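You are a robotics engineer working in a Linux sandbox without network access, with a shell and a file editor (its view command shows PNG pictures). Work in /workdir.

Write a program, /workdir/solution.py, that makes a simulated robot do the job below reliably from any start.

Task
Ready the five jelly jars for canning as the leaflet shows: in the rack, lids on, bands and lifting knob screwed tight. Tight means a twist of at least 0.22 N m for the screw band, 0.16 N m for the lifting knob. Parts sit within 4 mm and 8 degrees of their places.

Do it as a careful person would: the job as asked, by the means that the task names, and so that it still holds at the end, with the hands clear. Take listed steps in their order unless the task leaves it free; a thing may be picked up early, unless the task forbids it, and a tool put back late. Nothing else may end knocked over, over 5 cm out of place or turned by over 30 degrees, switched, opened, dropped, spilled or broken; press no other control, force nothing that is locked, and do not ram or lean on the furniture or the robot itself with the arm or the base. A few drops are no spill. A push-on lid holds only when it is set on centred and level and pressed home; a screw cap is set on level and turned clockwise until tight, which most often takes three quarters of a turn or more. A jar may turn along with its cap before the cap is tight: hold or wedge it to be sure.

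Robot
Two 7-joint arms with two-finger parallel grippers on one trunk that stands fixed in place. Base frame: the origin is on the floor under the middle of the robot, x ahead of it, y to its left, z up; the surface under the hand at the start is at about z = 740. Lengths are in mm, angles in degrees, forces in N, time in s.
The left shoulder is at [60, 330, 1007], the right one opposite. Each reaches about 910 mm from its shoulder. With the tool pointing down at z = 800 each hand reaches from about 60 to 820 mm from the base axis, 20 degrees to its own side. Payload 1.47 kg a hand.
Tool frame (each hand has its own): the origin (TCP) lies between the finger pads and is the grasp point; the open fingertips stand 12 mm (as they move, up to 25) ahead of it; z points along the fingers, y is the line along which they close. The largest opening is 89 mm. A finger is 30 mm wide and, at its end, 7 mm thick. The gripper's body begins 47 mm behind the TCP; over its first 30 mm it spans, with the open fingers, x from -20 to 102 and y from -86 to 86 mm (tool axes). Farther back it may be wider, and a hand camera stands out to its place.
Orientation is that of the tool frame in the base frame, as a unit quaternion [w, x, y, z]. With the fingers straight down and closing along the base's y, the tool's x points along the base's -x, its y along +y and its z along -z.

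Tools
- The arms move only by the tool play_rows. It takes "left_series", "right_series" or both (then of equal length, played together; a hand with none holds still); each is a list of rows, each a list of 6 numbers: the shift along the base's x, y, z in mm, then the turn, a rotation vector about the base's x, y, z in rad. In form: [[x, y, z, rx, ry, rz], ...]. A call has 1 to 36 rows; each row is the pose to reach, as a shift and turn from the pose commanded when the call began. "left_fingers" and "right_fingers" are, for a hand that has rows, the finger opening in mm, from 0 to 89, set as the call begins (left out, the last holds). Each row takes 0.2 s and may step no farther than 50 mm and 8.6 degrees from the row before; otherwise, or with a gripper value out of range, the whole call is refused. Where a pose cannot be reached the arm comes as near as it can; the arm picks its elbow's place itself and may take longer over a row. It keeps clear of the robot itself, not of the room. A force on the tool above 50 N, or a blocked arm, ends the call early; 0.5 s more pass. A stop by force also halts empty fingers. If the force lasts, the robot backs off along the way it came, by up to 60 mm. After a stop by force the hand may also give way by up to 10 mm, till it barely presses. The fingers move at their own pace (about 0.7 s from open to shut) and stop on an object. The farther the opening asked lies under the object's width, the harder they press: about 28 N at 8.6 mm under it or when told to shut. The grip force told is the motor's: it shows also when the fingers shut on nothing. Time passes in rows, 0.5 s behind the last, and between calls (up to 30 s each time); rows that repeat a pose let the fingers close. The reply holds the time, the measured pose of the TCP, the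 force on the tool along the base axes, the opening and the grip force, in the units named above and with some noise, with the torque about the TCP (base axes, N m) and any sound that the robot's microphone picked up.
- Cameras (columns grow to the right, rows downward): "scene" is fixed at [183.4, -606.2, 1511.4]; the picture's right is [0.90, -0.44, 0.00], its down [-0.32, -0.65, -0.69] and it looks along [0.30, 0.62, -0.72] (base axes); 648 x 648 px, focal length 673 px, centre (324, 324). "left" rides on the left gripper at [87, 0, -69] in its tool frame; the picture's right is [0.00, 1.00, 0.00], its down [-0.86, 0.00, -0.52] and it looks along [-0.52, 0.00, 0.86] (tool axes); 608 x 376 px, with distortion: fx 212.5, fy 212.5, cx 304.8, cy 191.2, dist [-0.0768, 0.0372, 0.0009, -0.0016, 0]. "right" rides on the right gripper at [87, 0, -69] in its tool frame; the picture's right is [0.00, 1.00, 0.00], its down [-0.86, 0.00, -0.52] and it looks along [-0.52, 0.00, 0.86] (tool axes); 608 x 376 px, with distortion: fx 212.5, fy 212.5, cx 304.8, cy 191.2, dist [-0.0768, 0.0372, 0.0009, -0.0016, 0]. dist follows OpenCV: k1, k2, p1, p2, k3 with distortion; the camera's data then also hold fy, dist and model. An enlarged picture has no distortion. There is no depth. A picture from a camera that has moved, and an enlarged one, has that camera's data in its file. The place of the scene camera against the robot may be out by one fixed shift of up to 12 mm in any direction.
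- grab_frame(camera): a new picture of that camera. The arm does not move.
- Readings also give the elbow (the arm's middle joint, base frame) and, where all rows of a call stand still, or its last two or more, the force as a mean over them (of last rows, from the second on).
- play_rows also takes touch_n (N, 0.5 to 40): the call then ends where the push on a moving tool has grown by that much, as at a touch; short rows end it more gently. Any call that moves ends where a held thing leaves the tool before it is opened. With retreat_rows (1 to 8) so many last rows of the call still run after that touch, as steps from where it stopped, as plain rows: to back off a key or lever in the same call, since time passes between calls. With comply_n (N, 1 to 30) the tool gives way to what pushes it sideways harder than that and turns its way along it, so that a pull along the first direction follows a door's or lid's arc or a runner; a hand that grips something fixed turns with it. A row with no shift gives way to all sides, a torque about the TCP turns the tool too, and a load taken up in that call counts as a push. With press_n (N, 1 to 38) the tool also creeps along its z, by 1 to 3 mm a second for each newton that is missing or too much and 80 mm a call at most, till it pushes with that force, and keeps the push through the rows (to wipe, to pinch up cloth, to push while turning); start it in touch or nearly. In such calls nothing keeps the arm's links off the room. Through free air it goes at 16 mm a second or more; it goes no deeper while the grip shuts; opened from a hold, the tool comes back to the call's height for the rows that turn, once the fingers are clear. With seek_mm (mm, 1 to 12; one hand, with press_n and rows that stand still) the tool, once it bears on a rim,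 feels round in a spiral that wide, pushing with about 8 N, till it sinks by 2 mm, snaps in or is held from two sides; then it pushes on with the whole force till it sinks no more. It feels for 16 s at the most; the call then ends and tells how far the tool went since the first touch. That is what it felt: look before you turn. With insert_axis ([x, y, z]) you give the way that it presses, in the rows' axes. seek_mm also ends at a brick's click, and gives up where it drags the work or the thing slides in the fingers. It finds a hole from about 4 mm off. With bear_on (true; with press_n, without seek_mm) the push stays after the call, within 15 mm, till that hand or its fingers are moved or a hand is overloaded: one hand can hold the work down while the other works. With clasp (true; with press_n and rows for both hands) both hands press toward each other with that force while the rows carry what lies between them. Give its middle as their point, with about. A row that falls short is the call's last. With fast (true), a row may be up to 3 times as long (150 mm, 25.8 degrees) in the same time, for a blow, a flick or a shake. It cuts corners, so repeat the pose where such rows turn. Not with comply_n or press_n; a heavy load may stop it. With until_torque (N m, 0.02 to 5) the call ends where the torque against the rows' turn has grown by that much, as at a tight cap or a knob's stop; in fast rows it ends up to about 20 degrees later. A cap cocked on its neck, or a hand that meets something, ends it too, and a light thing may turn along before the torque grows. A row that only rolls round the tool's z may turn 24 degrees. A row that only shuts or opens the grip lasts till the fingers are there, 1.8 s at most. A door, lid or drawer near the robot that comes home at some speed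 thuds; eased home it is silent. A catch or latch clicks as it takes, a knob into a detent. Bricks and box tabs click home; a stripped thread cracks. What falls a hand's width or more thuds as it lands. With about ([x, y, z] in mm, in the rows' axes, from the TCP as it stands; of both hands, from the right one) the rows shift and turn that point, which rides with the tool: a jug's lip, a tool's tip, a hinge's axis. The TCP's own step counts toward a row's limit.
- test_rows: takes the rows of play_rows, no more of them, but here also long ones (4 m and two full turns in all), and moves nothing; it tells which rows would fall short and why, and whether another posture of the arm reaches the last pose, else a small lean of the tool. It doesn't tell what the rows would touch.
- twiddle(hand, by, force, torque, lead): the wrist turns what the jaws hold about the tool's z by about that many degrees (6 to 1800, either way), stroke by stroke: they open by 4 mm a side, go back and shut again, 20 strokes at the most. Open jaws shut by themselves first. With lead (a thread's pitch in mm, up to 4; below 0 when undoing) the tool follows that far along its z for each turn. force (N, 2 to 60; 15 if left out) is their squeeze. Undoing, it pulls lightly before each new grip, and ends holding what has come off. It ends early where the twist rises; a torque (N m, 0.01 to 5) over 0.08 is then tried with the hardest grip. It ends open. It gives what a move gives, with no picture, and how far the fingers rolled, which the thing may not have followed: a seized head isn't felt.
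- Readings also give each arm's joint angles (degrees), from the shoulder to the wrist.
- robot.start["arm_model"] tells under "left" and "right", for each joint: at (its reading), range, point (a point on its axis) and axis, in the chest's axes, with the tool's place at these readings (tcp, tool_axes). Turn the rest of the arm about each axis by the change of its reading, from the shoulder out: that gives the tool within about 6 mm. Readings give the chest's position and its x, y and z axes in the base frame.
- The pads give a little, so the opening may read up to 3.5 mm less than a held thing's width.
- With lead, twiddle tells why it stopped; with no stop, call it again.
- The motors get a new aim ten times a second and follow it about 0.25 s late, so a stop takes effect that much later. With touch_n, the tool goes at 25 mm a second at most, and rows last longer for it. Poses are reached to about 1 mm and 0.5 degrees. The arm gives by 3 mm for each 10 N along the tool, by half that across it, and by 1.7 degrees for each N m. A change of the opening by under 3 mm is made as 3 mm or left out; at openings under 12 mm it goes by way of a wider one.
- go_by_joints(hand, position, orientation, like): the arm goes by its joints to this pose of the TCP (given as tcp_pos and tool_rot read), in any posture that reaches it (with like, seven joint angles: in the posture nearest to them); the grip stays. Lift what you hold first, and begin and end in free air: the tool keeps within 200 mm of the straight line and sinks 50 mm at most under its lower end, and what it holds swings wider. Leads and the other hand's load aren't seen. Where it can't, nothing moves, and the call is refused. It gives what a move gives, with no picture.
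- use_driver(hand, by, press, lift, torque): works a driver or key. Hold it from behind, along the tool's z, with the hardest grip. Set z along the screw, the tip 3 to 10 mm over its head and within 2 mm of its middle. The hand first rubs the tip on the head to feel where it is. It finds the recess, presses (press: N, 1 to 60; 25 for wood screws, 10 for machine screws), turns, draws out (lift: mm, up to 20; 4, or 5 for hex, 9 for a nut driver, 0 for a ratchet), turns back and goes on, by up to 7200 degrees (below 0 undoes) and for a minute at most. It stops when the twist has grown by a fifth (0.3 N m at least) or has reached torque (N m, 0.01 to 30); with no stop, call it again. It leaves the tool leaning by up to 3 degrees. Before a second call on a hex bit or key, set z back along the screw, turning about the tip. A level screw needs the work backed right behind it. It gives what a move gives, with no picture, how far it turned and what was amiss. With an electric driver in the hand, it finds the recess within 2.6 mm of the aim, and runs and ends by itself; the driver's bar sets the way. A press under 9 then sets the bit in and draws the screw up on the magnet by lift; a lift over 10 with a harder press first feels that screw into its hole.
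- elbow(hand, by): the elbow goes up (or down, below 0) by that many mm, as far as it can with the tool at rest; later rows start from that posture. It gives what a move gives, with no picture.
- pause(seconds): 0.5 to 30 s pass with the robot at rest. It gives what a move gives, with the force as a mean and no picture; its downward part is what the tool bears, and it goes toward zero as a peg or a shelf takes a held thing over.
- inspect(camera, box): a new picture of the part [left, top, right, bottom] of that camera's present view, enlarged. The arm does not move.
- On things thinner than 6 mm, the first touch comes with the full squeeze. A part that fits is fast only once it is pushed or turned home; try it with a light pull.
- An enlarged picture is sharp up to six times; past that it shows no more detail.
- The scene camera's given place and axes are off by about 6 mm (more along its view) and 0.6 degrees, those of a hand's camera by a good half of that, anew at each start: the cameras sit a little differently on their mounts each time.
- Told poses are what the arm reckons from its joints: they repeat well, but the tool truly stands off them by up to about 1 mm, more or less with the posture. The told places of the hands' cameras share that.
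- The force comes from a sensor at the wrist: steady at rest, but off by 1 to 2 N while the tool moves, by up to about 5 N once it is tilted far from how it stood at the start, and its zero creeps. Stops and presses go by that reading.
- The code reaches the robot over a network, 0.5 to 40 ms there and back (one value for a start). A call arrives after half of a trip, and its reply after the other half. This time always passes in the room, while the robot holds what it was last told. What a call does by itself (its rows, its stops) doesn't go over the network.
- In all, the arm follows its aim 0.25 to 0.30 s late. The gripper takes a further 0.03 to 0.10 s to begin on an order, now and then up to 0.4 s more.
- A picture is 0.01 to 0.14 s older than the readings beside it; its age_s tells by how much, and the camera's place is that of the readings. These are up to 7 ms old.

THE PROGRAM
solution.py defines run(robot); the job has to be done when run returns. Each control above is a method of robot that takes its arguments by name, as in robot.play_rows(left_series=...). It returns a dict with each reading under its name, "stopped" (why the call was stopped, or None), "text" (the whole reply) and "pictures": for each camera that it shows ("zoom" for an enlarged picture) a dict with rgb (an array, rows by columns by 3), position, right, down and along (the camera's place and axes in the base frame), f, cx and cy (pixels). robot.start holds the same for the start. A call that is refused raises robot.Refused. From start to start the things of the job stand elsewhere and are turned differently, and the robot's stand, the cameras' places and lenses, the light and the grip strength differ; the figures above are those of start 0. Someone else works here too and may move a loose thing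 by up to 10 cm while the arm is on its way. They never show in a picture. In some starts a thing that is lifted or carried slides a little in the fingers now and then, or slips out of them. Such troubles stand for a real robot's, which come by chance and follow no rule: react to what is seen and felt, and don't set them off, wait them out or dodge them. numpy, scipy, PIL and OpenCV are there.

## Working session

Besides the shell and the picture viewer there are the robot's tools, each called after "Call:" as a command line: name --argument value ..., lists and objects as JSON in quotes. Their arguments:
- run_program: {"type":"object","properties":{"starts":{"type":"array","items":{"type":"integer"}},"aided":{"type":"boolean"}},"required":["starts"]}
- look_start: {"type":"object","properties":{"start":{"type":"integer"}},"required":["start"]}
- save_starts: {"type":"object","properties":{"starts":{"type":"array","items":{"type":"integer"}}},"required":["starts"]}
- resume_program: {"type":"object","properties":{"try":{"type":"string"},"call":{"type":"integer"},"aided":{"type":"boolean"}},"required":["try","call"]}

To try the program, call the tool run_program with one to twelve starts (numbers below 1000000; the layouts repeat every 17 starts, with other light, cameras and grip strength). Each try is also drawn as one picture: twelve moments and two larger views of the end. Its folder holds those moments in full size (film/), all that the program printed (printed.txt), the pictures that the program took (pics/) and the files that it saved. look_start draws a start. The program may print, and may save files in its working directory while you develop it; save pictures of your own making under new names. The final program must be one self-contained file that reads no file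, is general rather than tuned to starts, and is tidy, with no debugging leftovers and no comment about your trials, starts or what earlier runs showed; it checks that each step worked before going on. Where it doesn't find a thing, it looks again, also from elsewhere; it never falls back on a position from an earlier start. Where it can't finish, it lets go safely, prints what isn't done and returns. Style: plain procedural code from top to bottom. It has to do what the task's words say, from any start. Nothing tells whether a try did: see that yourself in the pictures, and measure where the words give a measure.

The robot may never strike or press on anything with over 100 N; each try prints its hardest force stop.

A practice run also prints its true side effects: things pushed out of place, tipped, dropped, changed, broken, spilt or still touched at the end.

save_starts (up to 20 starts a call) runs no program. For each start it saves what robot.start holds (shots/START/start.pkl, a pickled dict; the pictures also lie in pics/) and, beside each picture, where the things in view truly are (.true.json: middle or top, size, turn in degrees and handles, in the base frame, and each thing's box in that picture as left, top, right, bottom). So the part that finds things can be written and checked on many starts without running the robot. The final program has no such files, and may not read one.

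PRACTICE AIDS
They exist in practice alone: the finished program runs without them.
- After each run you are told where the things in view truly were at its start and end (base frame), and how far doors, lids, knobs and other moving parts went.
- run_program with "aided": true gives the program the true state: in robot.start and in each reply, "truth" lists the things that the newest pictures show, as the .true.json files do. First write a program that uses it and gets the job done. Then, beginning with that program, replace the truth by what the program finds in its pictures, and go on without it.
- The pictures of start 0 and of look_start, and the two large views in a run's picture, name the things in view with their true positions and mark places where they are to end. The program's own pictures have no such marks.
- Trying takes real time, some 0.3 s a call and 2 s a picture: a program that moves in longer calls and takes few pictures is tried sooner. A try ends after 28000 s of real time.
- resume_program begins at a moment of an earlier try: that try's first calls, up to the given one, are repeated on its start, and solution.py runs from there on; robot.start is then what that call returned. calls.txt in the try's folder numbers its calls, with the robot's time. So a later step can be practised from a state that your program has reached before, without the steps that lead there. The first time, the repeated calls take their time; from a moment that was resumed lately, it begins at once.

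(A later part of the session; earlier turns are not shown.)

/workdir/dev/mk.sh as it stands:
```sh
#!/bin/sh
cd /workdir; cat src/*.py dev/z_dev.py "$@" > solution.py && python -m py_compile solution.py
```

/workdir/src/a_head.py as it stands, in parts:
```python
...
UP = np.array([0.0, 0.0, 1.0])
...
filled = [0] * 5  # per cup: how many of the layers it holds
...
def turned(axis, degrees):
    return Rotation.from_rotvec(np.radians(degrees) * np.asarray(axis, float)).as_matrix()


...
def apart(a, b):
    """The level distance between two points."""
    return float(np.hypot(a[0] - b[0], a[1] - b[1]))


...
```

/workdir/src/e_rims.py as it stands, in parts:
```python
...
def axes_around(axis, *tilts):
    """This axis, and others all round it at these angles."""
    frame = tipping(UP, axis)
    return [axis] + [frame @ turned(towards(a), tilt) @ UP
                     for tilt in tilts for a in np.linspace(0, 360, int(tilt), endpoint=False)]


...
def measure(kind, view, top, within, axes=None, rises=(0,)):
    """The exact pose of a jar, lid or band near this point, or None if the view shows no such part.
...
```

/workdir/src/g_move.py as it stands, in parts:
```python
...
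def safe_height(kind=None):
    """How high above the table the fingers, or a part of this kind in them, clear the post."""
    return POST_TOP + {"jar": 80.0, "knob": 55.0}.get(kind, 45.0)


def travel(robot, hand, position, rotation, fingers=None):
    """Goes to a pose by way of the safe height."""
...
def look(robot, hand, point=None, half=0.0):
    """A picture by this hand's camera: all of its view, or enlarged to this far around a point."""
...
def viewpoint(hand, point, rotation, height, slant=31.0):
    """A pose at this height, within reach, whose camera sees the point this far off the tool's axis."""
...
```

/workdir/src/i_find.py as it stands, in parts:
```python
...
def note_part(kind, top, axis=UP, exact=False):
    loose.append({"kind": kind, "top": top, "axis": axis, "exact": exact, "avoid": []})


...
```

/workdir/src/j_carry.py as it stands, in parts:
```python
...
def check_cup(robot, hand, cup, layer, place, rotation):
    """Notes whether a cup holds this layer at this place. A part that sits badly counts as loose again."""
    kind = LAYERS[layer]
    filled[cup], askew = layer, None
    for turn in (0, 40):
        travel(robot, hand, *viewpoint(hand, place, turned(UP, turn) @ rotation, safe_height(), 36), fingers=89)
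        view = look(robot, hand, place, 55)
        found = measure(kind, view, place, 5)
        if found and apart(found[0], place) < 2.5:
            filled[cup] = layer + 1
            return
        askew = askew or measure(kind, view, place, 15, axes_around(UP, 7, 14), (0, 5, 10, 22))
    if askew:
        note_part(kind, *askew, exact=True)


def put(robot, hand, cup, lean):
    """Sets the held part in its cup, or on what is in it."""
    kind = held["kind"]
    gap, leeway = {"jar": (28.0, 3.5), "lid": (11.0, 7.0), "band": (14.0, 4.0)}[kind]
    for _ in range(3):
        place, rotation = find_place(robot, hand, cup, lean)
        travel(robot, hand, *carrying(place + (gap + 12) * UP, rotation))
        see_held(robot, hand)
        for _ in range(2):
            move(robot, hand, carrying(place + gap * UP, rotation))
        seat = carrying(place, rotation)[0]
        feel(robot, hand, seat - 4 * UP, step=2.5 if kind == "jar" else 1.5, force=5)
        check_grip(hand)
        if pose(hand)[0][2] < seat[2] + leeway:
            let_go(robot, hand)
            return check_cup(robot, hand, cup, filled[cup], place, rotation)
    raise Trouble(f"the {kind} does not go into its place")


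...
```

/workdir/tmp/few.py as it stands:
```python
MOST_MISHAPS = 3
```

Call:
resume_program --try "028_start1" --call 72 --aided true

```text
start 1: the program ran to its end; ended at 111 s after 16 calls; force stops 0; side effects: jelly jar4 broken; picture: runs/030_start1/film.png
truly, at the start (base frame, mm): canner rack middle [697.0, 36.0, 799.0], turned -89.0 degrees; plum jelly jar middle [680.0, 398.0, 783.0], turned -90.0 degrees; flat jar lid middle [695.0, -129.0, 763.0], turned -90.0 degrees; plum jelly jar middle [680.0, 310.0, 783.0], turned -90.0 degrees; flat jar lid middle [696.0, -217.0, 763.0], turned -90.0 degrees; plum jelly jar middle [744.0, 207.0, 783.0], turned 92.0 degrees; flat jar lid middle [696.0, -305.0, 763.0], turned -90.0 degrees; plum jelly jar middle [858.0, 196.0, 776.0], turned 23.0 degrees; flat jar lid middle [783.0, -129.0, 763.0], turned -90.0 degrees; plum jelly jar middle [537.0, 391.0, 780.0], turned -127.0 degrees; flat jar lid middle [784.0, -217.0, 763.0], turned -90.0 degrees; screw band middle [606.0, -155.0, 755.0], turned -89.0 degrees; screw band middle [549.0, -237.0, 752.0], turned -154.0 degrees; screw band middle [592.0, -401.0, 748.0], turned 10.0 degrees; screw band middle [661.0, 523.0, 748.0], turned -32.0 degrees; screw band middle [528.0, 204.0, 752.0], turned 163.0 degrees
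truly, at the end (base frame, mm): canner rack middle [697.0, 36.0, 800.0], turned -89.0 degrees; plum jelly jar middle [680.0, 398.0, 783.0], turned -90.0 degrees; flat jar lid middle [695.0, -129.0, 763.0], turned -90.0 degrees; plum jelly jar middle [638.0, 78.0, 782.0], turned -81.0 degrees; flat jar lid middle [696.0, -217.0, 763.0], turned -90.0 degrees; plum jelly jar middle [744.0, 207.0, 783.0], turned 92.0 degrees; flat jar lid middle [696.0, -305.0, 763.0], turned -90.0 degrees; plum jelly jar middle [858.0, 196.0, 776.0], turned 23.0 degrees; flat jar lid middle [783.0, -129.0, 763.0], turned -90.0 degrees; plum jelly jar middle [-12081.0, 19062.0, -60022.0], turned -124.0 degrees; flat jar lid middle [784.0, -217.0, 763.0], turned -90.0 degrees; screw band middle [606.0, -155.0, 755.0], turned -89.0 degrees; screw band middle [549.0, -237.0, 752.0], turned -154.0 degrees; screw band middle [592.0, -401.0, 748.0], turned 10.0 degrees; screw band middle [661.0, 523.0, 748.0], turned -32.0 degrees; screw band middle [528.0, 204.0, 752.0], turned 163.0 degrees
[104|47] start [531.2 391.7 827.7] 54.7 [-0.4, 0.2, -1.9] [-0.03, -0.04, -0.01]
[105|49] 1 False [531.1 391.7 841.5] 54.7 27.4 [-0.1, 0.3, -2.0] [-1.1 -0.4 27.9] 12
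[106|51] 2 False [531.3 391.9 855.7] 54.7 27.6 [-0.2, 0.0, -2.3] [-1.4 -0.2 28.1] 12
[106|53] 3 False [531.4 391.2 869.6] 54.7 28.1 [-0.5, 0.1, -2.6] [-0.5  0.2 28.2] 12
[107|55] 4 False [531.3 391.6 884.1] 54.7 28.1 [-0.1, -0.1, -2.3] [-1.4  0.5 27.5] 12
[108|57] 5 False [531.3 391.5 897.6] 54.7 28.1 [-0.2, 0.1, -2.3] [-1.5  0.4 28. ] 12
[109|59] 6 True [531.2 392.3 912.6] 39.7 0.3 [-0.1, 0.4, 0.6] [116.9   9.7 158.8] 0
[110|61] 7 False [530.8 391.1 925.4] 39.7 0.1 [0.0, 0.3, 0.0] [114.6   8.2 171.4] 0
[110|63] 8 False [531.3 392.2 939.7] 39.7 0.1 [0.0, 0.3, 0.0] [110.9   8.9 185.2] 0
```

View /workdir/runs/030_start1/film.png

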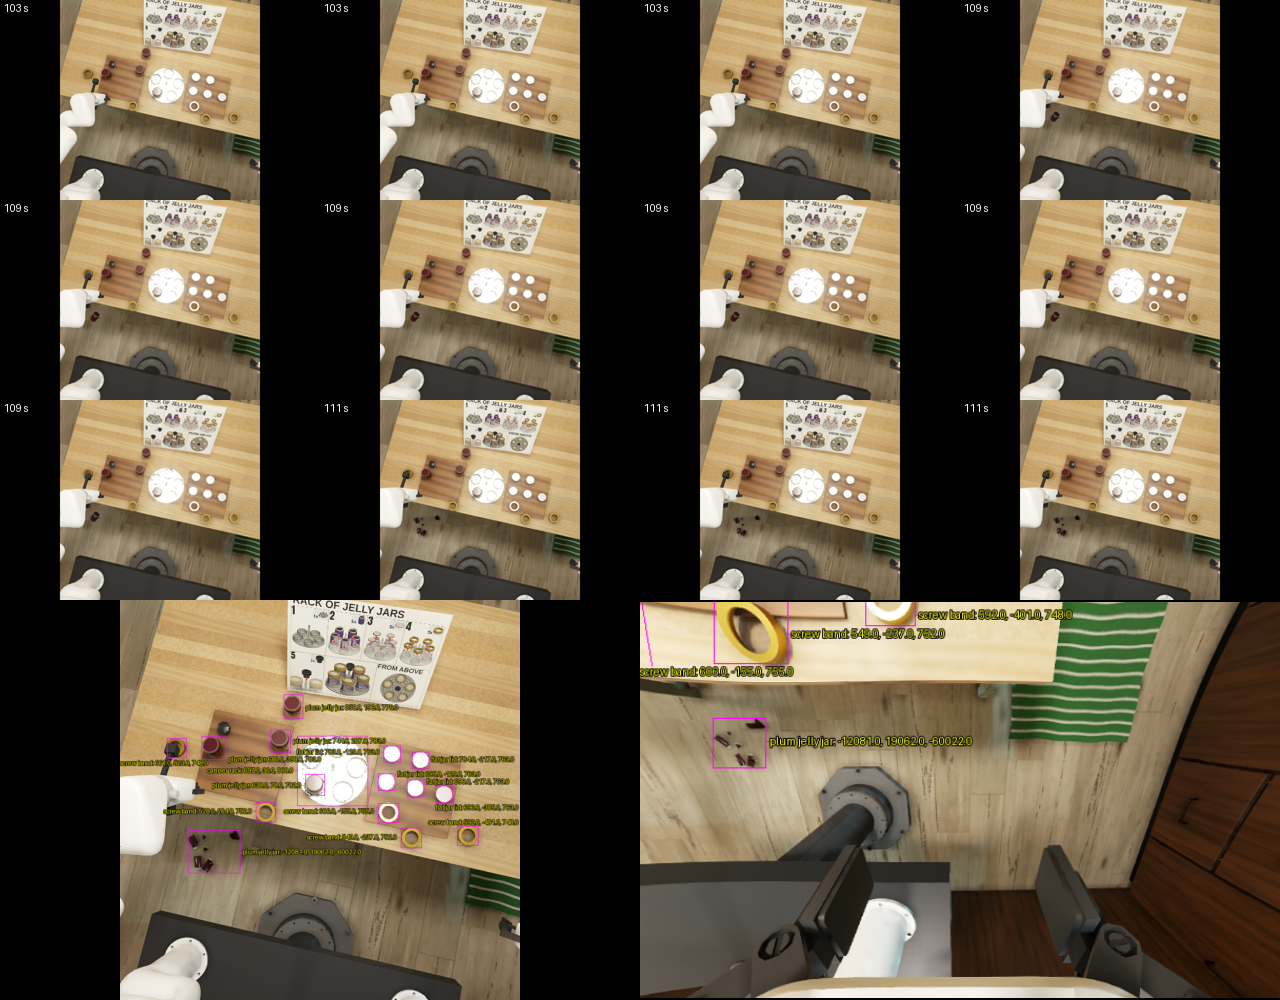

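```bash
cd /workdir; cat runs/030_start1/log.txt | grep '!!'; cat runs/030_start1/calls.txt | tail -18
```

```text
[109|58]   !! stopped in row 1 (left hand): the held thing left the tool; the commanded pose is now the measured one heard: thud | stopped in row 1 (left hand): the held thing left the tool; the commanded pose is now the measured one
[110|60]   !! None heard: crash
71 102.5 s play_rows
72 103.9 s play_rows
73 104.7 s play_rows
74 104.7 s inspect
75 105.5 s play_rows
76 105.5 s inspect
77 106.3 s play_rows
78 106.3 s inspect
79 107.1 s play_rows
80 107.1 s inspect
81 107.9 s play_rows
82 107.9 s inspect
83 108.9 s play_rows
84 109.0 s inspect
85 109.7 s play_rows
86 109.8 s inspect
87 110.5 s play_rows
88 110.5 s inspect
```

```bash
cd /workdir; python - <<'P'
import re
p='src/j_carry.py'; s=open(p).read()
old=s[s.index("    filled[cup], askew = layer, None"):s.index("def put(")]
new='''    filled[cup], askew = layer, []
    for turn in (0, 40):
        travel(robot, hand, *viewpoint(hand, place, turned(UP, turn) @ rotation, safe_height(), 36), fingers=89)
        view = look(robot, hand, place, 55)
        found = measure(kind, view, place, 5)
        if found and apart(found[0], place) < 2.5:
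            filled[cup] = layer + 1
            return
        askew.append(measure(kind, view, place, 15, axes_around(UP, 7, 14), (0, 5, 10, 22)))
    if all(askew) and np.linalg.norm(askew[0][0] - askew[1][0]) < 4:
        note_part(kind, *askew[0], exact=True)


'''
s=s.replace(old,new); open(p,'w').write(s)
P
dev/mk.sh tmp/few.py
```

```text
(no output)
```

Call:
run_program --starts '[34,36,37,39,40,41,42,43,44,47,50,35]' --aided true

```text
start 34: the program ran to its end; ended at 1226 s after 719 calls; force stops 0; side effects: none; picture: runs/031_start34/film.png
truly, at the start (base frame, mm): canner rack middle [521.0, 86.0, 799.0], turned -86.0 degrees; plum jelly jar middle [480.0, 448.0, 783.0], turned -90.0 degrees; flat jar lid middle [458.0, -108.0, 763.0], turned -90.0 degrees; plum jelly jar middle [480.0, 360.0, 783.0], turned -90.0 degrees; flat jar lid middle [458.0, -196.0, 763.0], turned -90.0 degrees; plum jelly jar middle [581.0, 426.0, 783.0], turned 162.0 degrees; flat jar lid middle [457.0, -284.0, 763.0], turned -90.0 degrees; plum jelly jar middle [473.0, 548.0, 776.0], turned -71.0 degrees; flat jar lid middle [546.0, -109.0, 763.0], turned -90.0 degrees; plum jelly jar middle [499.0, 270.0, 783.0], turned 16.0 degrees; flat jar lid middle [546.0, -197.0, 763.0], turned -90.0 degrees; screw band middle [651.0, -92.0, 748.0], turned 67.0 degrees; screw band middle [360.0, -112.0, 755.0], turned 140.0 degrees; screw band middle [355.0, -323.0, 754.0], turned 26.0 degrees; screw band middle [361.0, 393.0, 755.0], turned -92.0 degrees; screw band middle [343.0, 153.0, 748.0], turned -121.0 degrees
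truly, at the end (base frame, mm): canner rack middle [526.0, 95.0, 799.0], turned -18.0 degrees; plum jelly jar middle [550.0, 163.0, 782.0], turned -19.0 degrees; flat jar lid middle [466.0, 52.0, 818.0], turned -2.0 degrees; plum jelly jar middle [599.0, 93.0, 782.0], turned -48.0 degrees; flat jar lid middle [467.0, 139.0, 818.0], turned 115.0 degrees; plum jelly jar middle [467.0, 138.0, 782.0], turned -60.0 degrees; flat jar lid middle [547.0, 26.0, 818.0], turned 83.0 degrees; plum jelly jar middle [466.0, 52.0, 782.0], turned -74.0 degrees; flat jar lid middle [550.0, 163.0, 818.0], turned 98.0 degrees; plum jelly jar middle [548.0, 26.0, 782.0], turned 159.0 degrees; flat jar lid middle [598.0, 93.0, 818.0], turned 146.0 degrees; screw band middle [599.0, 93.0, 815.0], turned -160.0 degrees; screw band middle [548.0, 26.0, 815.0], turned -166.0 degrees; screw band middle [466.0, 52.0, 815.0], turned 127.0 degrees; screw band middle [550.0, 163.0, 815.0], turned -47.0 degrees; screw band middle [467.0, 138.0, 815.0], turned -43.0 degrees
[1044|638] Mishap: the right arm can't take up its posture.
[1226|718] Done.

start 36: the program ran to its end; ended at 1318 s after 873 calls; force stops 1, the hardest at 50 N; side effects: none; picture: runs/031_start36/film.png
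truly, at the start (base frame, mm): canner rack middle [610.0, -10.0, 799.0], turned -90.0 degrees; plum jelly jar middle [580.0, 348.0, 783.0], turned -90.0 degrees; flat jar lid middle [589.0, -191.0, 763.0], turned -88.0 degrees; plum jelly jar middle [580.0, 260.0, 783.0], turned -90.0 degrees; flat jar lid middle [592.0, -279.0, 763.0], turned -88.0 degrees; plum jelly jar middle [458.0, -67.0, 776.0], turned -179.0 degrees; flat jar lid middle [594.0, -367.0, 763.0], turned -88.0 degrees; plum jelly jar middle [473.0, 469.0, 776.0], turned -59.0 degrees; flat jar lid middle [677.0, -188.0, 763.0], turned -88.0 degrees; plum jelly jar middle [656.0, 478.0, 776.0], turned -101.0 degrees; flat jar lid middle [680.0, -276.0, 763.0], turned -88.0 degrees; screw band middle [436.0, -152.0, 751.0], turned 138.0 degrees; screw band middle [504.0, -282.0, 755.0], turned 92.0 degrees; screw band middle [536.0, -493.0, 748.0], turned 15.0 degrees; screw band middle [675.0, 180.0, 755.0], turned 155.0 degrees; screw band middle [437.0, 183.0, 752.0], turned -53.0 degrees
truly, at the end (base frame, mm): canner rack middle [682.0, 181.0, 806.0], turned 93.0 degrees; plum jelly jar middle [744.0, 141.0, 789.0], turned 54.0 degrees; flat jar lid middle [664.0, 110.0, 825.0], turned 176.0 degrees; plum jelly jar middle [739.0, 226.0, 789.0], turned -159.0 degrees; flat jar lid middle [609.0, 178.0, 825.0], turned -156.0 degrees; plum jelly jar middle [656.0, 248.0, 789.0], turned 94.0 degrees; flat jar lid middle [656.0, 249.0, 825.0], turned -152.0 degrees; plum jelly jar middle [609.0, 178.0, 789.0], turned 155.0 degrees; flat jar lid middle [739.0, 225.0, 825.0], turned 154.0 degrees; plum jelly jar middle [664.0, 111.0, 789.0], turned 164.0 degrees; flat jar lid middle [744.0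, 140.0, 825.0], turned 129.0 degrees; screw band middle [609.0, 178.0, 822.0], turned 103.0 degrees; screw band middle [744.0, 141.0, 822.0], turned -145.0 degrees; screw band middle [656.0, 248.0, 822.0], turned -127.0 degrees; screw band middle [664.0, 111.0, 822.0], turned -66.0 degrees; screw band middle [739.0, 226.0, 822.0], turned 68.0 degrees
[1135|677] Mishap: the knob has not caught on its thread.
[1213|751] Mishap: no knob is found.
[1261|811] Mishap: no knob is found.
[1312|871] Mishap: no knob is found.
[1318|873] Not done: 1 knob to screw tight.

start 37: the program ran to its end; ended at 1115 s after 799 calls; force stops 0; side effects: none; picture: runs/031_start37/film.png
truly, at the start (base frame, mm): canner rack middle [613.0, 81.0, 799.0], turned -93.0 degrees; plum jelly jar middle [580.0, 448.0, 783.0], turned -90.0 degrees; flat jar lid middle [586.0, -122.0, 763.0], turned -87.0 degrees; plum jelly jar middle [580.0, 360.0, 783.0], turned -90.0 degrees; flat jar lid middle [591.0, -210.0, 763.0], turned -87.0 degrees; plum jelly jar middle [758.0, 317.0, 776.0], turned 41.0 degrees; flat jar lid middle [596.0, -298.0, 763.0], turned -87.0 degrees; plum jelly jar middle [701.0, 419.0, 783.0], turned -180.0 degrees; flat jar lid middle [674.0, -118.0, 763.0], turned -87.0 degrees; plum jelly jar middle [590.0, 273.0, 783.0], turned -61.0 degrees; flat jar lid middle [679.0, -205.0, 763.0], turned -87.0 degrees; screw band middle [499.0, -127.0, 755.0], turned 93.0 degrees; screw band middle [481.0, -265.0, 755.0], turned -158.0 degrees; screw band middle [456.0, -365.0, 751.0], turned -149.0 degrees; screw band middle [602.0, 593.0, 748.0], turned 18.0 degrees; screw band middle [471.0, 361.0, 755.0], turned 86.0 degrees
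truly, at the end (base frame, mm): canner rack middle [613.0, 81.0, 799.0], turned -93.0 degrees; plum jelly jar middle [557.0, 127.0, 782.0], turned -155.0 degrees; flat jar lid middle [586.0, -122.0, 763.0], turned -87.0 degrees; plum jelly jar middle [632.0, 9.0, 782.0], turned -168.0 degrees; flat jar lid middle [591.0, -210.0, 763.0], turned -87.0 degrees; plum jelly jar middle [552.0, 41.0, 782.0], turned 71.0 degrees; flat jar lid middle [596.0, -298.0, 763.0], turned -87.0 degrees; plum jelly jar middle [765.0, 418.0, 768.0], turned 90.0 degrees; flat jar lid middle [674.0, -118.0, 763.0], turned -87.0 degrees; plum jelly jar middle [686.0, 78.0, 782.0], turned -47.0 degrees; flat jar lid middle [679.0, -205.0, 763.0], turned -87.0 degrees; screw band middle [499.0, -127.0, 755.0], turned 93.0 degrees; screw band middle [481.0, -265.0, 755.0], turned -158.0 degrees; screw band middle [456.0, -365.0, 751.0], turned -149.0 degrees; screw band middle [602.0, 593.0, 748.0], turned 18.0 degrees; screw band middle [471.0, 361.0, 755.0], turned 86.0 degrees
[108|73] Mishap: the left hand was stopped on its way.
[1115|799] Not done: 1 jars to put in place, 5 lids to put in place, 5 bands to put in place, 5 bands to tighten, 1 knob to screw tight.

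start 39: the program ran to its end; ended at 1223 s after 706 calls; force stops 0; side effects: none; picture: runs/031_start39/film.png
truly, at the start (base frame, mm): canner rack middle [562.0, 49.0, 799.0], turned -90.0 degrees; plum jelly jar middle [530.0, 401.0, 783.0], turned -92.0 degrees; flat jar lid middle [549.0, -131.0, 763.0], turned -94.0 degrees; plum jelly jar middle [527.0, 313.0, 783.0], turned -92.0 degrees; flat jar lid middle [542.0, -219.0, 763.0], turned -94.0 degrees; plum jelly jar middle [406.0, 138.0, 776.0], turned 179.0 degrees; flat jar lid middle [535.0, -307.0, 763.0], turned -94.0 degrees; plum jelly jar middle [721.0, 374.0, 776.0], turned -135.0 degrees; flat jar lid middle [636.0, -138.0, 763.0], turned -94.0 degrees; plum jelly jar middle [678.0, 219.0, 779.0], turned 114.0 degrees; flat jar lid middle [630.0, -226.0, 763.0], turned -94.0 degrees; screw band middle [398.0, -11.0, 748.0], turned -121.0 degrees; screw band middle [532.0, -448.0, 748.0], turned 175.0 degrees; screw band middle [454.0, -225.0, 755.0], turned -109.0 degrees; screw band middle [421.0, 333.0, 755.0], turned -93.0 degrees; screw band middle [544.0, 214.0, 755.0], turned 23.0 degrees
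truly, at the end (base frame, mm): canner rack middle [564.0, 52.0, 799.0], turned -18.0 degrees; plum jelly jar middle [586.0, 121.0, 782.0], turned 47.0 degrees; flat jar lid middle [587.0, 122.0, 818.0], turned 98.0 degrees; plum jelly jar middle [506.0, 9.0, 782.0], turned -107.0 degrees; flat jar lid middle [636.0, 51.0, 818.0], turned 143.0 degrees; plum jelly jar middle [586.0, -18.0, 782.0], turned -55.0 degrees; flat jar lid middle [585.0, -18.0, 818.0], turned 79.0 degrees; plum jelly jar middle [505.0, 93.0, 782.0], turned 11.0 degrees; flat jar lid middle [505.0, 94.0, 818.0], turned 99.0 degrees; plum jelly jar middle [637.0, 51.0, 782.0], turned -126.0 degrees; flat jar lid middle [506.0, 8.0, 818.0], turned -1.0 degrees; screw band middle [586.0, 121.0, 815.0], turned -17.0 degrees; screw band middle [637.0, 51.0, 815.0], turned -12.0 degrees; screw band middle [586.0, -18.0, 815.0], turned -35.0 degrees; screw band middle [505.0, 93.0, 815.0], turned -80.0 degrees; screw band middle [506.0, 9.0, 815.0], turned 40.0 degrees
[1040|626] Mishap: the right arm can't take up its posture.
[1223|705] Done.

start 40: the program ran to its end; ended at 502 s after 362 calls; force stops 0; side effects: none; picture: runs/031_start40/film.png
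truly, at the start (base frame, mm): canner rack middle [710.0, 148.0, 799.0], turned -92.0 degrees; plum jelly jar middle [680.0, 498.0, 783.0], turned -90.0 degrees; flat jar lid middle [655.0, -25.0, 763.0], turned -88.0 degrees; plum jelly jar middle [680.0, 410.0, 783.0], turned -90.0 degrees; flat jar lid middle [658.0, -112.0, 763.0], turned -88.0 degrees; plum jelly jar middle [590.0, 383.0, 783.0], turned -180.0 degrees; flat jar lid middle [662.0, -200.0, 763.0], turned -88.0 degrees; plum jelly jar middle [683.0, 631.0, 776.0], turned -95.0 degrees; flat jar lid middle [742.0, -21.0, 763.0], turned -88.0 degrees; plum jelly jar middle [697.0, 314.0, 783.0], turned 120.0 degrees; flat jar lid middle [746.0, -109.0, 763.0], turned -88.0 degrees; screw band middle [616.0, -321.0, 748.0], turned 72.0 degrees; screw band middle [529.0, 104.0, 748.0], turned 159.0 degrees; screw band middle [576.0, -32.0, 755.0], turned 22.0 degrees; screw band middle [585.0, 478.0, 755.0], turned -34.0 degrees; screw band middle [539.0, 296.0, 752.0], turned 6.0 degrees
truly, at the end (base frame, mm): canner rack middle [710.0, 148.0, 799.0], turned -92.0 degrees; plum jelly jar middle [653.0, 194.0, 782.0], turned -148.0 degrees; flat jar lid middle [655.0, -25.0, 763.0], turned -88.0 degrees; plum jelly jar middle [710.0, 335.0, 774.0], turned -173.0 degrees; flat jar lid middle [658.0, -112.0, 763.0], turned -88.0 degrees; plum jelly jar middle [649.0, 108.0, 782.0], turned -147.0 degrees; flat jar lid middle [662.0, -200.0, 763.0], turned -88.0 degrees; plum jelly jar middle [736.0, 217.0, 782.0], turned -100.0 degrees; flat jar lid middle [742.0, -21.0, 763.0], turned -88.0 degrees; plum jelly jar middle [729.0, 78.0, 782.0], turned 86.0 degrees; flat jar lid middle [746.0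, -109.0, 763.0], turned -88.0 degrees; screw band middle [616.0, -321.0, 748.0], turned 72.0 degrees; screw band middle [529.0, 104.0, 748.0], turned 159.0 degrees; screw band middle [576.0, -32.0, 755.0], turned 22.0 degrees; screw band middle [585.0, 478.0, 755.0], turned -34.0 degrees; screw band middle [539.0, 296.0, 752.0], turned 6.0 degrees
[197|132] Mishap: the left hand was stopped on its way.
[335|242] Mishap: the fingers met something beside the jar.
[433|316] Mishap: the fingers met something beside the jar.
[498|360] Mishap: the fingers met something beside the jar.
[502|362] Not done: 1 jars to put in place, 5 lids to put in place, 5 bands to put in place, 5 bands to tighten, 1 knob to screw tight.

start 41: the program ran to its end; ended at 2013 s after 1379 calls; force stops 1, the hardest at 150 N; side effects: none; picture: runs/031_start41/film.png
truly, at the start (base frame, mm): canner rack middle [696.0, 47.0, 799.0], turned -93.0 degrees; plum jelly jar middle [701.0, 406.0, 783.0], turned -95.0 degrees; flat jar lid middle [704.0, -145.0, 763.0], turned -92.0 degrees; plum jelly jar middle [693.0, 318.0, 783.0], turned -95.0 degrees; flat jar lid middle [701.0, -233.0, 763.0], turned -92.0 degrees; plum jelly jar middle [678.0, 244.0, 783.0], turned 162.0 degrees; flat jar lid middle [698.0, -321.0, 763.0], turned -92.0 degrees; plum jelly jar middle [778.0, 260.0, 783.0], turned 160.0 degrees; flat jar lid middle [792.0, -148.0, 763.0], turned -92.0 degrees; plum jelly jar middle [534.0, 130.0, 776.0], turned -168.0 degrees; flat jar lid middle [789.0, -236.0, 763.0], turned -92.0 degrees; screw band middle [628.0, -120.0, 755.0], turned 25.0 degrees; screw band middle [613.0, -231.0, 755.0], turned 88.0 degrees; screw band middle [578.0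, -329.0, 755.0], turned -156.0 degrees; screw band middle [801.0, 442.0, 754.0], turned -33.0 degrees; screw band middle [616.0, 337.0, 755.0], turned 17.0 degrees
truly, at the end (base frame, mm): canner rack middle [710.0, 405.0, 806.0], turned 141.0 degrees; plum jelly jar middle [748.0, 345.0, 789.0], turned -131.0 degrees; flat jar lid middle [749.0, 344.0, 825.0], turned -130.0 degrees; plum jelly jar middle [715.0, 477.0, 789.0], turned -150.0 degrees; flat jar lid middle [642.0, 433.0, 825.0], turned -135.0 degrees; plum jelly jar middle [780.0, 424.0, 789.0], turned -24.0 degrees; flat jar lid middle [715.0, 478.0, 825.0], turned -120.0 degrees; plum jelly jar middle [663.0, 350.0, 789.0], turned 79.0 degrees; flat jar lid middle [662.0, 350.0, 825.0], turned -129.0 degrees; plum jelly jar middle [642.0, 432.0, 789.0], turned 134.0 degrees; flat jar lid middle [781.0, 424.0, 825.0], turned 170.0 degrees; screw band middle [748.0, 345.0, 822.0], turned -118.0 degrees; screw band middle [642.0, 432.0, 822.0], turned -42.0 degrees; screw band middle [715.0, 477.0, 822.0], turned 83.0 degrees; screw band middle [663.0, 350.0, 822.0], turned 91.0 degrees; screw band middle [780.0, 424.0, 822.0], turned 121.0 degrees
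[1114|668] Mishap: the knob has not caught on its thread.
[1407|895] Mishap: the knob can't be made ready.
[1707|1135] Mishap: the knob can't be made ready.
[2010|1378] Mishap: the knob can't be made ready.
[2013|1379] Not done: 1 knob to screw tight.

start 42: the program ran to its end; ended at 1614 s after 928 calls; force stops 1, the hardest at 160 N; side effects: none; picture: runs/031_start42/film.png
truly, at the start (base frame, mm): canner rack middle [660.0, 40.0, 799.0], turned -90.0 degrees; plum jelly jar middle [630.0, 398.0, 783.0], turned -90.0 degrees; flat jar lid middle [641.0, -172.0, 763.0], turned -90.0 degrees; plum jelly jar middle [630.0, 310.0, 783.0], turned -90.0 degrees; flat jar lid middle [642.0, -260.0, 763.0], turned -90.0 degrees; plum jelly jar middle [770.0, 353.0, 781.0], turned 125.0 degrees; flat jar lid middle [642.0, -348.0, 763.0], turned -90.0 degrees; plum jelly jar middle [652.0, 521.0, 776.0], turned -26.0 degrees; flat jar lid middle [729.0, -172.0, 763.0], turned -90.0 degrees; plum jelly jar middle [674.0, 210.0, 783.0], turned -34.0 degrees; flat jar lid middle [730.0, -260.0, 763.0], turned -90.0 degrees; screw band middle [553.0, -173.0, 755.0], turned 90.0 degrees; screw band middle [534.0, -258.0, 755.0], turned 8.0 degrees; screw band middle [496.0, -63.0, 748.0], turned 10.0 degrees; screw band middle [499.0, 130.0, 748.0], turned -165.0 degrees; screw band middle [491.0, 224.0, 753.0], turned 125.0 degrees
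truly, at the end (base frame, mm): canner rack middle [639.0, 399.0, 806.0], turned 143.0 degrees; plum jelly jar middle [708.0, 420.0, 789.0], turned 92.0 degrees; flat jar lid middle [641.0, 470.0, 825.0], turned -114.0 degrees; plum jelly jar middle [641.0, 470.0, 789.0], turned -117.0 degrees; flat jar lid middle [572.0, 422.0, 825.0], turned -113.0 degrees; plum jelly jar middle [595.0, 342.0, 789.0], turned 33.0 degrees; flat jar lid middle [679.0, 340.0, 825.0], turned -109.0 degrees; plum jelly jar middle [680.0, 340.0, 789.0], turned -89.0 degrees; flat jar lid middle [594.0, 342.0, 825.0], turned -112.0 degrees; plum jelly jar middle [572.0, 422.0, 789.0], turned -108.0 degrees; flat jar lid middle [708.0, 419.0, 825.0], turned 97.0 degrees; screw band middle [680.0, 340.0, 822.0], turned -49.0 degrees; screw band middle [708.0, 420.0, 822.0], turned 147.0 degrees; screw band middle [641.0, 470.0, 822.0], turned -148.0 degrees; screw band middle [595.0, 342.0, 822.0], turned 31.0 degrees; screw band middle [572.0, 422.0, 822.0], turned -124.0 degrees
[1091|655] Mishap: the knob has not caught on its thread.
[1283|763] Mishap: the knob can't be made ready.
[1447|845] Mishap: the knob can't be made ready.
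[1611|927] Mishap: the knob can't be made ready.
[1614|928] Not done: 1 knob to screw tight.

start 43: the program ran to its end; ended at 2476 s after 1910 calls; force stops 1, the hardest at 158 N; side effects: none; picture: runs/031_start43/film.png
truly, at the start (base frame, mm): canner rack middle [694.0, 87.0, 799.0], turned -97.0 degrees; plum jelly jar middle [680.0, 448.0, 783.0], turned -90.0 degrees; flat jar lid middle [683.0, -118.0, 763.0], turned -90.0 degrees; plum jelly jar middle [680.0, 360.0, 783.0], turned -90.0 degrees; flat jar lid middle [683.0, -205.0, 763.0], turned -90.0 degrees; plum jelly jar middle [697.0, 281.0, 783.0], turned -108.0 degrees; flat jar lid middle [683.0, -293.0, 763.0], turned -90.0 degrees; plum jelly jar middle [874.0, 307.0, 776.0], turned -131.0 degrees; flat jar lid middle [771.0, -117.0, 763.0], turned -90.0 degrees; plum jelly jar middle [615.0, 595.0, 776.0], turned 102.0 degrees; flat jar lid middle [771.0, -205.0, 763.0], turned -90.0 degrees; screw band middle [529.0, -92.0, 751.0], turned -27.0 degrees; screw band middle [595.0, -206.0, 755.0], turned 90.0 degrees; screw band middle [538.0, -309.0, 752.0], turned -152.0 degrees; screw band middle [586.0, 297.0, 755.0], turned -152.0 degrees; screw band middle [786.0, 432.0, 755.0], turned 7.0 degrees
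truly, at the end (base frame, mm): canner rack middle [626.0, 601.0, 799.0], turned 156.0 degrees; plum jelly jar middle [681.0, 553.0, 782.0], turned -165.0 degrees; flat jar lid middle [596.0, 536.0, 818.0], turned -138.0 degrees; plum jelly jar middle [597.0, 535.0, 782.0], turned -161.0 degrees; flat jar lid middle [680.0, 553.0, 818.0], turned -114.0 degrees; plum jelly jar middle [612.0, 673.0, 782.0], turned -126.0 degrees; flat jar lid middle [613.0, 673.0, 818.0], turned -101.0 degrees; plum jelly jar middle [690.0, 638.0, 782.0], turned 74.0 degrees; flat jar lid middle [689.0, 638.0, 818.0], turned 169.0 degrees; plum jelly jar middle [554.0, 608.0, 782.0], turned 0.0 degrees; flat jar lid middle [554.0, 609.0, 818.0], turned -108.0 degrees; screw band middle [690.0, 638.0, 815.0], turned 99.0 degrees; screw band middle [554.0, 608.0, 815.0], turned -37.0 degrees; screw band middle [612.0, 673.0, 815.0], turned 105.0 degrees; screw band middle [681.0, 553.0, 815.0], turned 38.0 degrees; screw band middle [597.0, 535.0, 815.0], turned -133.0 degrees
[1199|738] Mishap: the knob has not caught on its thread.
[1618|1107] Mishap: the knob can't be made ready.
[2050|1508] Mishap: the knob can't be made ready.
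[2473|1909] Mishap: the knob can't be made ready.
[2476|1910] Not done: 1 knob to screw tight.

start 44: the program ran to its end; ended at 1540 s after 1037 calls; force stops 0; side effects: none; picture: runs/031_start44/film.png
truly, at the start (base frame, mm): canner rack middle [665.0, 40.0, 799.0], turned -94.0 degrees; plum jelly jar middle [640.0, 393.0, 783.0], turned -87.0 degrees; flat jar lid middle [630.0, -142.0, 763.0], turned -90.0 degrees; plum jelly jar middle [645.0, 305.0, 783.0], turned -87.0 degrees; flat jar lid middle [630.0, -230.0, 763.0], turned -90.0 degrees; plum jelly jar middle [490.0, 111.0, 776.0], turned 62.0 degrees; flat jar lid middle [630.0, -318.0, 763.0], turned -90.0 degrees; plum jelly jar middle [749.0, 350.0, 783.0], turned -70.0 degrees; flat jar lid middle [718.0, -142.0, 763.0], turned -90.0 degrees; plum jelly jar middle [728.0, 202.0, 783.0], turned -173.0 degrees; flat jar lid middle [718.0, -230.0, 763.0], turned -90.0 degrees; screw band middle [560.0, -454.0, 748.0], turned -171.0 degrees; screw band middle [490.0, -229.0, 753.0], turned -111.0 degrees; screw band middle [542.0, -318.0, 755.0], turned 90.0 degrees; screw band middle [526.0, 301.0, 755.0], turned -18.0 degrees; screw band middle [562.0, 212.0, 755.0], turned 93.0 degrees
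truly, at the end (base frame, mm): canner rack middle [500.0, 416.0, 806.0], turned 151.0 degrees; plum jelly jar middle [567.0, 447.0, 795.0], turned 66.0 degrees; flat jar lid middle [546.0, 362.0, 829.0], turned -143.0 degrees; plum jelly jar middle [551.0, 363.0, 794.0], turned -118.0 degrees; flat jar lid middle [461.0, 353.0, 820.0], turned -83.0 degrees; plum jelly jar middle [492.0, 488.0, 787.0], turned 3.0 degrees; flat jar lid middle [563.0, 447.0, 831.0], turned 143.0 degrees; plum jelly jar middle [466.0, 353.0, 784.0], turned -153.0 degrees; flat jar lid middle [426.0, 431.0, 816.0], turned -98.0 degrees; plum jelly jar middle [430.0, 430.0, 780.0], turned 124.0 degrees; flat jar lid middle [489.0, 488.0, 823.0], turned -113.0 degrees; screw band middle [426.0, 430.0, 813.0], turned 90.0 degrees; screw band middle [462.0, 353.0, 817.0], turned -128.0 degrees; screw band middle [488.0, 488.0, 820.0], turned -19.0 degrees; screw band middle [547.0, 363.0, 826.0], turned 101.0 degrees; screw band middle [563.0, 447.0, 828.0], turned -143.0 degrees
[694|461] Mishap: a band has jammed before it was down.
[959|646] Mishap: the band does not get tight.
[1264|810] Mishap: the knob has not caught on its thread.
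[1539|1036] Mishap: the knob can't be made ready.
[1540|1037] Not done: 1 knob to screw tight.

start 47: the program ran to its end; ended at 635 s after 503 calls; force stops 0; side effects: none; picture: runs/031_start47/film.png
truly, at the start (base frame, mm): canner rack middle [575.0, -57.0, 799.0], turned -94.0 degrees; plum jelly jar middle [556.0, 301.0, 783.0], turned -95.0 degrees; flat jar lid middle [530.0, -242.0, 763.0], turned -90.0 degrees; plum jelly jar middle [548.0, 213.0, 783.0], turned -95.0 degrees; flat jar lid middle [530.0, -330.0, 763.0], turned -90.0 degrees; plum jelly jar middle [397.0, 199.0, 780.0], turned -1.0 degrees; flat jar lid middle [530.0, -418.0, 763.0], turned -90.0 degrees; plum jelly jar middle [405.0, -112.0, 776.0], turned -68.0 degrees; flat jar lid middle [618.0, -242.0, 763.0], turned -90.0 degrees; plum jelly jar middle [636.0, 180.0, 783.0], turned -55.0 degrees; flat jar lid middle [618.0, -330.0, 763.0], turned -90.0 degrees; screw band middle [444.0, -278.0, 755.0], turned 32.0 degrees; screw band middle [532.0, -540.0, 748.0], turned 75.0 degrees; screw band middle [642.0, -433.0, 755.0], turned -143.0 degrees; screw band middle [639.0, 294.0, 755.0], turned -11.0 degrees; screw band middle [461.0, 328.0, 755.0], turned 42.0 degrees
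truly, at the end (base frame, mm): canner rack middle [575.0, -57.0, 799.0], turned -94.0 degrees; plum jelly jar middle [512.0, -95.0, 782.0], turned -60.0 degrees; flat jar lid middle [648.0, -62.0, 818.0], turned -107.0 degrees; plum jelly jar middle [519.0, -9.0, 782.0], turned -88.0 degrees; flat jar lid middle [603.0, 11.0, 818.0], turned -59.0 degrees; plum jelly jar middle [648.0, -62.0, 782.0], turned -34.0 degrees; flat jar lid middle [594.0, -128.0, 818.0], turned -88.0 degrees; plum jelly jar middle [593.0, -128.0, 782.0], turned -51.0 degrees; flat jar lid middle [511.0, -96.0, 818.0], turned -99.0 degrees; plum jelly jar middle [603.0, 11.0, 782.0], turned -80.0 degrees; flat jar lid middle [519.0, -8.0, 818.0], turned -130.0 degrees; screw band middle [593.0, -128.0, 820.0], turned 60.0 degrees; screw band middle [519.0, -9.0, 820.0], turned 59.0 degrees; screw band middle [648.0, -62.0, 820.0], turned -138.0 degrees; screw band middle [603.0, 11.0, 820.0], turned -9.0 degrees; screw band middle [512.0, -96.0, 828.0], turned -144.0 degrees
[140|99] Mishap: the jar has slipped out.
[481|353] Mishap: the left hand was stopped on its way.
[608|484] Mishap: no band is found.
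[631|501] Mishap: no band can be brought to the rack.
[635|503] Not done: 1 bands to put in place, 5 bands to tighten, 1 knob to screw tight.

start 50: the program ran to its end; ended at 1228 s after 726 calls; force stops 0; side effects: none; picture: runs/031_start50/film.png
truly, at the start (base frame, mm): canner rack middle [654.0, 133.0, 799.0], turned -94.0 degrees; plum jelly jar middle [640.0, 483.0, 783.0], turned -92.0 degrees; flat jar lid middle [629.0, -39.0, 763.0], turned -89.0 degrees; plum jelly jar middle [637.0, 395.0, 783.0], turned -92.0 degrees; flat jar lid middle [631.0, -127.0, 763.0], turned -89.0 degrees; plum jelly jar middle [745.0, 317.0, 783.0], turned 175.0 degrees; flat jar lid middle [632.0, -215.0, 763.0], turned -89.0 degrees; plum jelly jar middle [531.0, 574.0, 776.0], turned 81.0 degrees; flat jar lid middle [717.0, -38.0, 763.0], turned -89.0 degrees; plum jelly jar middle [496.0, 455.0, 781.0], turned 112.0 degrees; flat jar lid middle [719.0, -126.0, 763.0], turned -89.0 degrees; screw band middle [656.0, -310.0, 748.0], turned -2.0 degrees; screw band middle [543.0, -129.0, 755.0], turned 91.0 degrees; screw band middle [529.0, -333.0, 748.0], turned -146.0 degrees; screw band middle [677.0, 608.0, 748.0], turned 152.0 degrees; screw band middle [546.0, 372.0, 755.0], turned 6.0 degrees
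truly, at the end (base frame, mm): canner rack middle [656.0, 131.0, 799.0], turned -23.0 degrees; plum jelly jar middle [602.0, 178.0, 782.0], turned 55.0 degrees; flat jar lid middle [602.0, 178.0, 818.0], turned 15.0 degrees; plum jelly jar middle [672.0, 60.0, 782.0], turned 47.0 degrees; flat jar lid middle [684.0, 197.0, 818.0], turned 88.0 degrees; plum jelly jar middle [684.0, 197.0, 782.0], turned -46.0 degrees; flat jar lid middle [671.0, 60.0, 818.0], turned 77.0 degrees; plum jelly jar middle [728.0, 126.0, 782.0], turned 175.0 degrees; flat jar lid middle [595.0, 92.0, 818.0], turned -29.0 degrees; plum jelly jar middle [595.0, 92.0, 782.0], turned 148.0 degrees; flat jar lid middle [728.0, 126.0, 818.0], turned 54.0 degrees; screw band middle [595.0, 92.0, 815.0], turned 15.0 degrees; screw band middle [602.0, 178.0, 815.0], turned 143.0 degrees; screw band middle [728.0, 126.0, 815.0], turned -59.0 degrees; screw band middle [672.0, 60.0, 815.0], turned 129.0 degrees; screw band middle [684.0, 197.0, 815.0], turned 45.0 degrees
[1034|634] Mishap: the right arm can't take up its posture.
[1228|725] Done.

start 35: the program ran to its end; ended at 601 s after 426 calls; force stops 0; side effects: jelly band3 on the floor; picture: runs/031_start35/film.png
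truly, at the start (base frame, mm): canner rack middle [697.0, 36.0, 799.0], turned -89.0 degrees; plum jelly jar middle [680.0, 398.0, 783.0], turned -90.0 degrees; flat jar lid middle [695.0, -130.0, 763.0], turned -90.0 degrees; plum jelly jar middle [680.0, 310.0, 783.0], turned -90.0 degrees; flat jar lid middle [695.0, -217.0, 763.0], turned -90.0 degrees; plum jelly jar middle [744.0, 207.0, 783.0], turned 91.0 degrees; flat jar lid middle [696.0, -305.0, 763.0], turned -90.0 degrees; plum jelly jar middle [858.0, 196.0, 776.0], turned 23.0 degrees; flat jar lid middle [783.0, -129.0, 763.0], turned -90.0 degrees; plum jelly jar middle [537.0, 391.0, 780.0], turned -127.0 degrees; flat jar lid middle [783.0, -217.0, 763.0], turned -90.0 degrees; screw band middle [606.0, -155.0, 755.0], turned -89.0 degrees; screw band middle [549.0, -237.0, 752.0], turned -154.0 degrees; screw band middle [591.0, -401.0, 748.0], turned 10.0 degrees; screw band middle [661.0, 523.0, 748.0], turned -32.0 degrees; screw band middle [528.0, 204.0, 752.0], turned 163.0 degrees
truly, at the end (base frame, mm): 
[235|156] Mishap: the right hand was stopped on its way.
[507|366] Mishap: the place for the band can't be seen.
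[562|397] Mishap: the fingers missed the band.
[596|423] Mishap: the fingers missed the band.
[601|426] Not done: 3 bands to put in place, 5 bands to tighten, 1 knob to screw tight.
```

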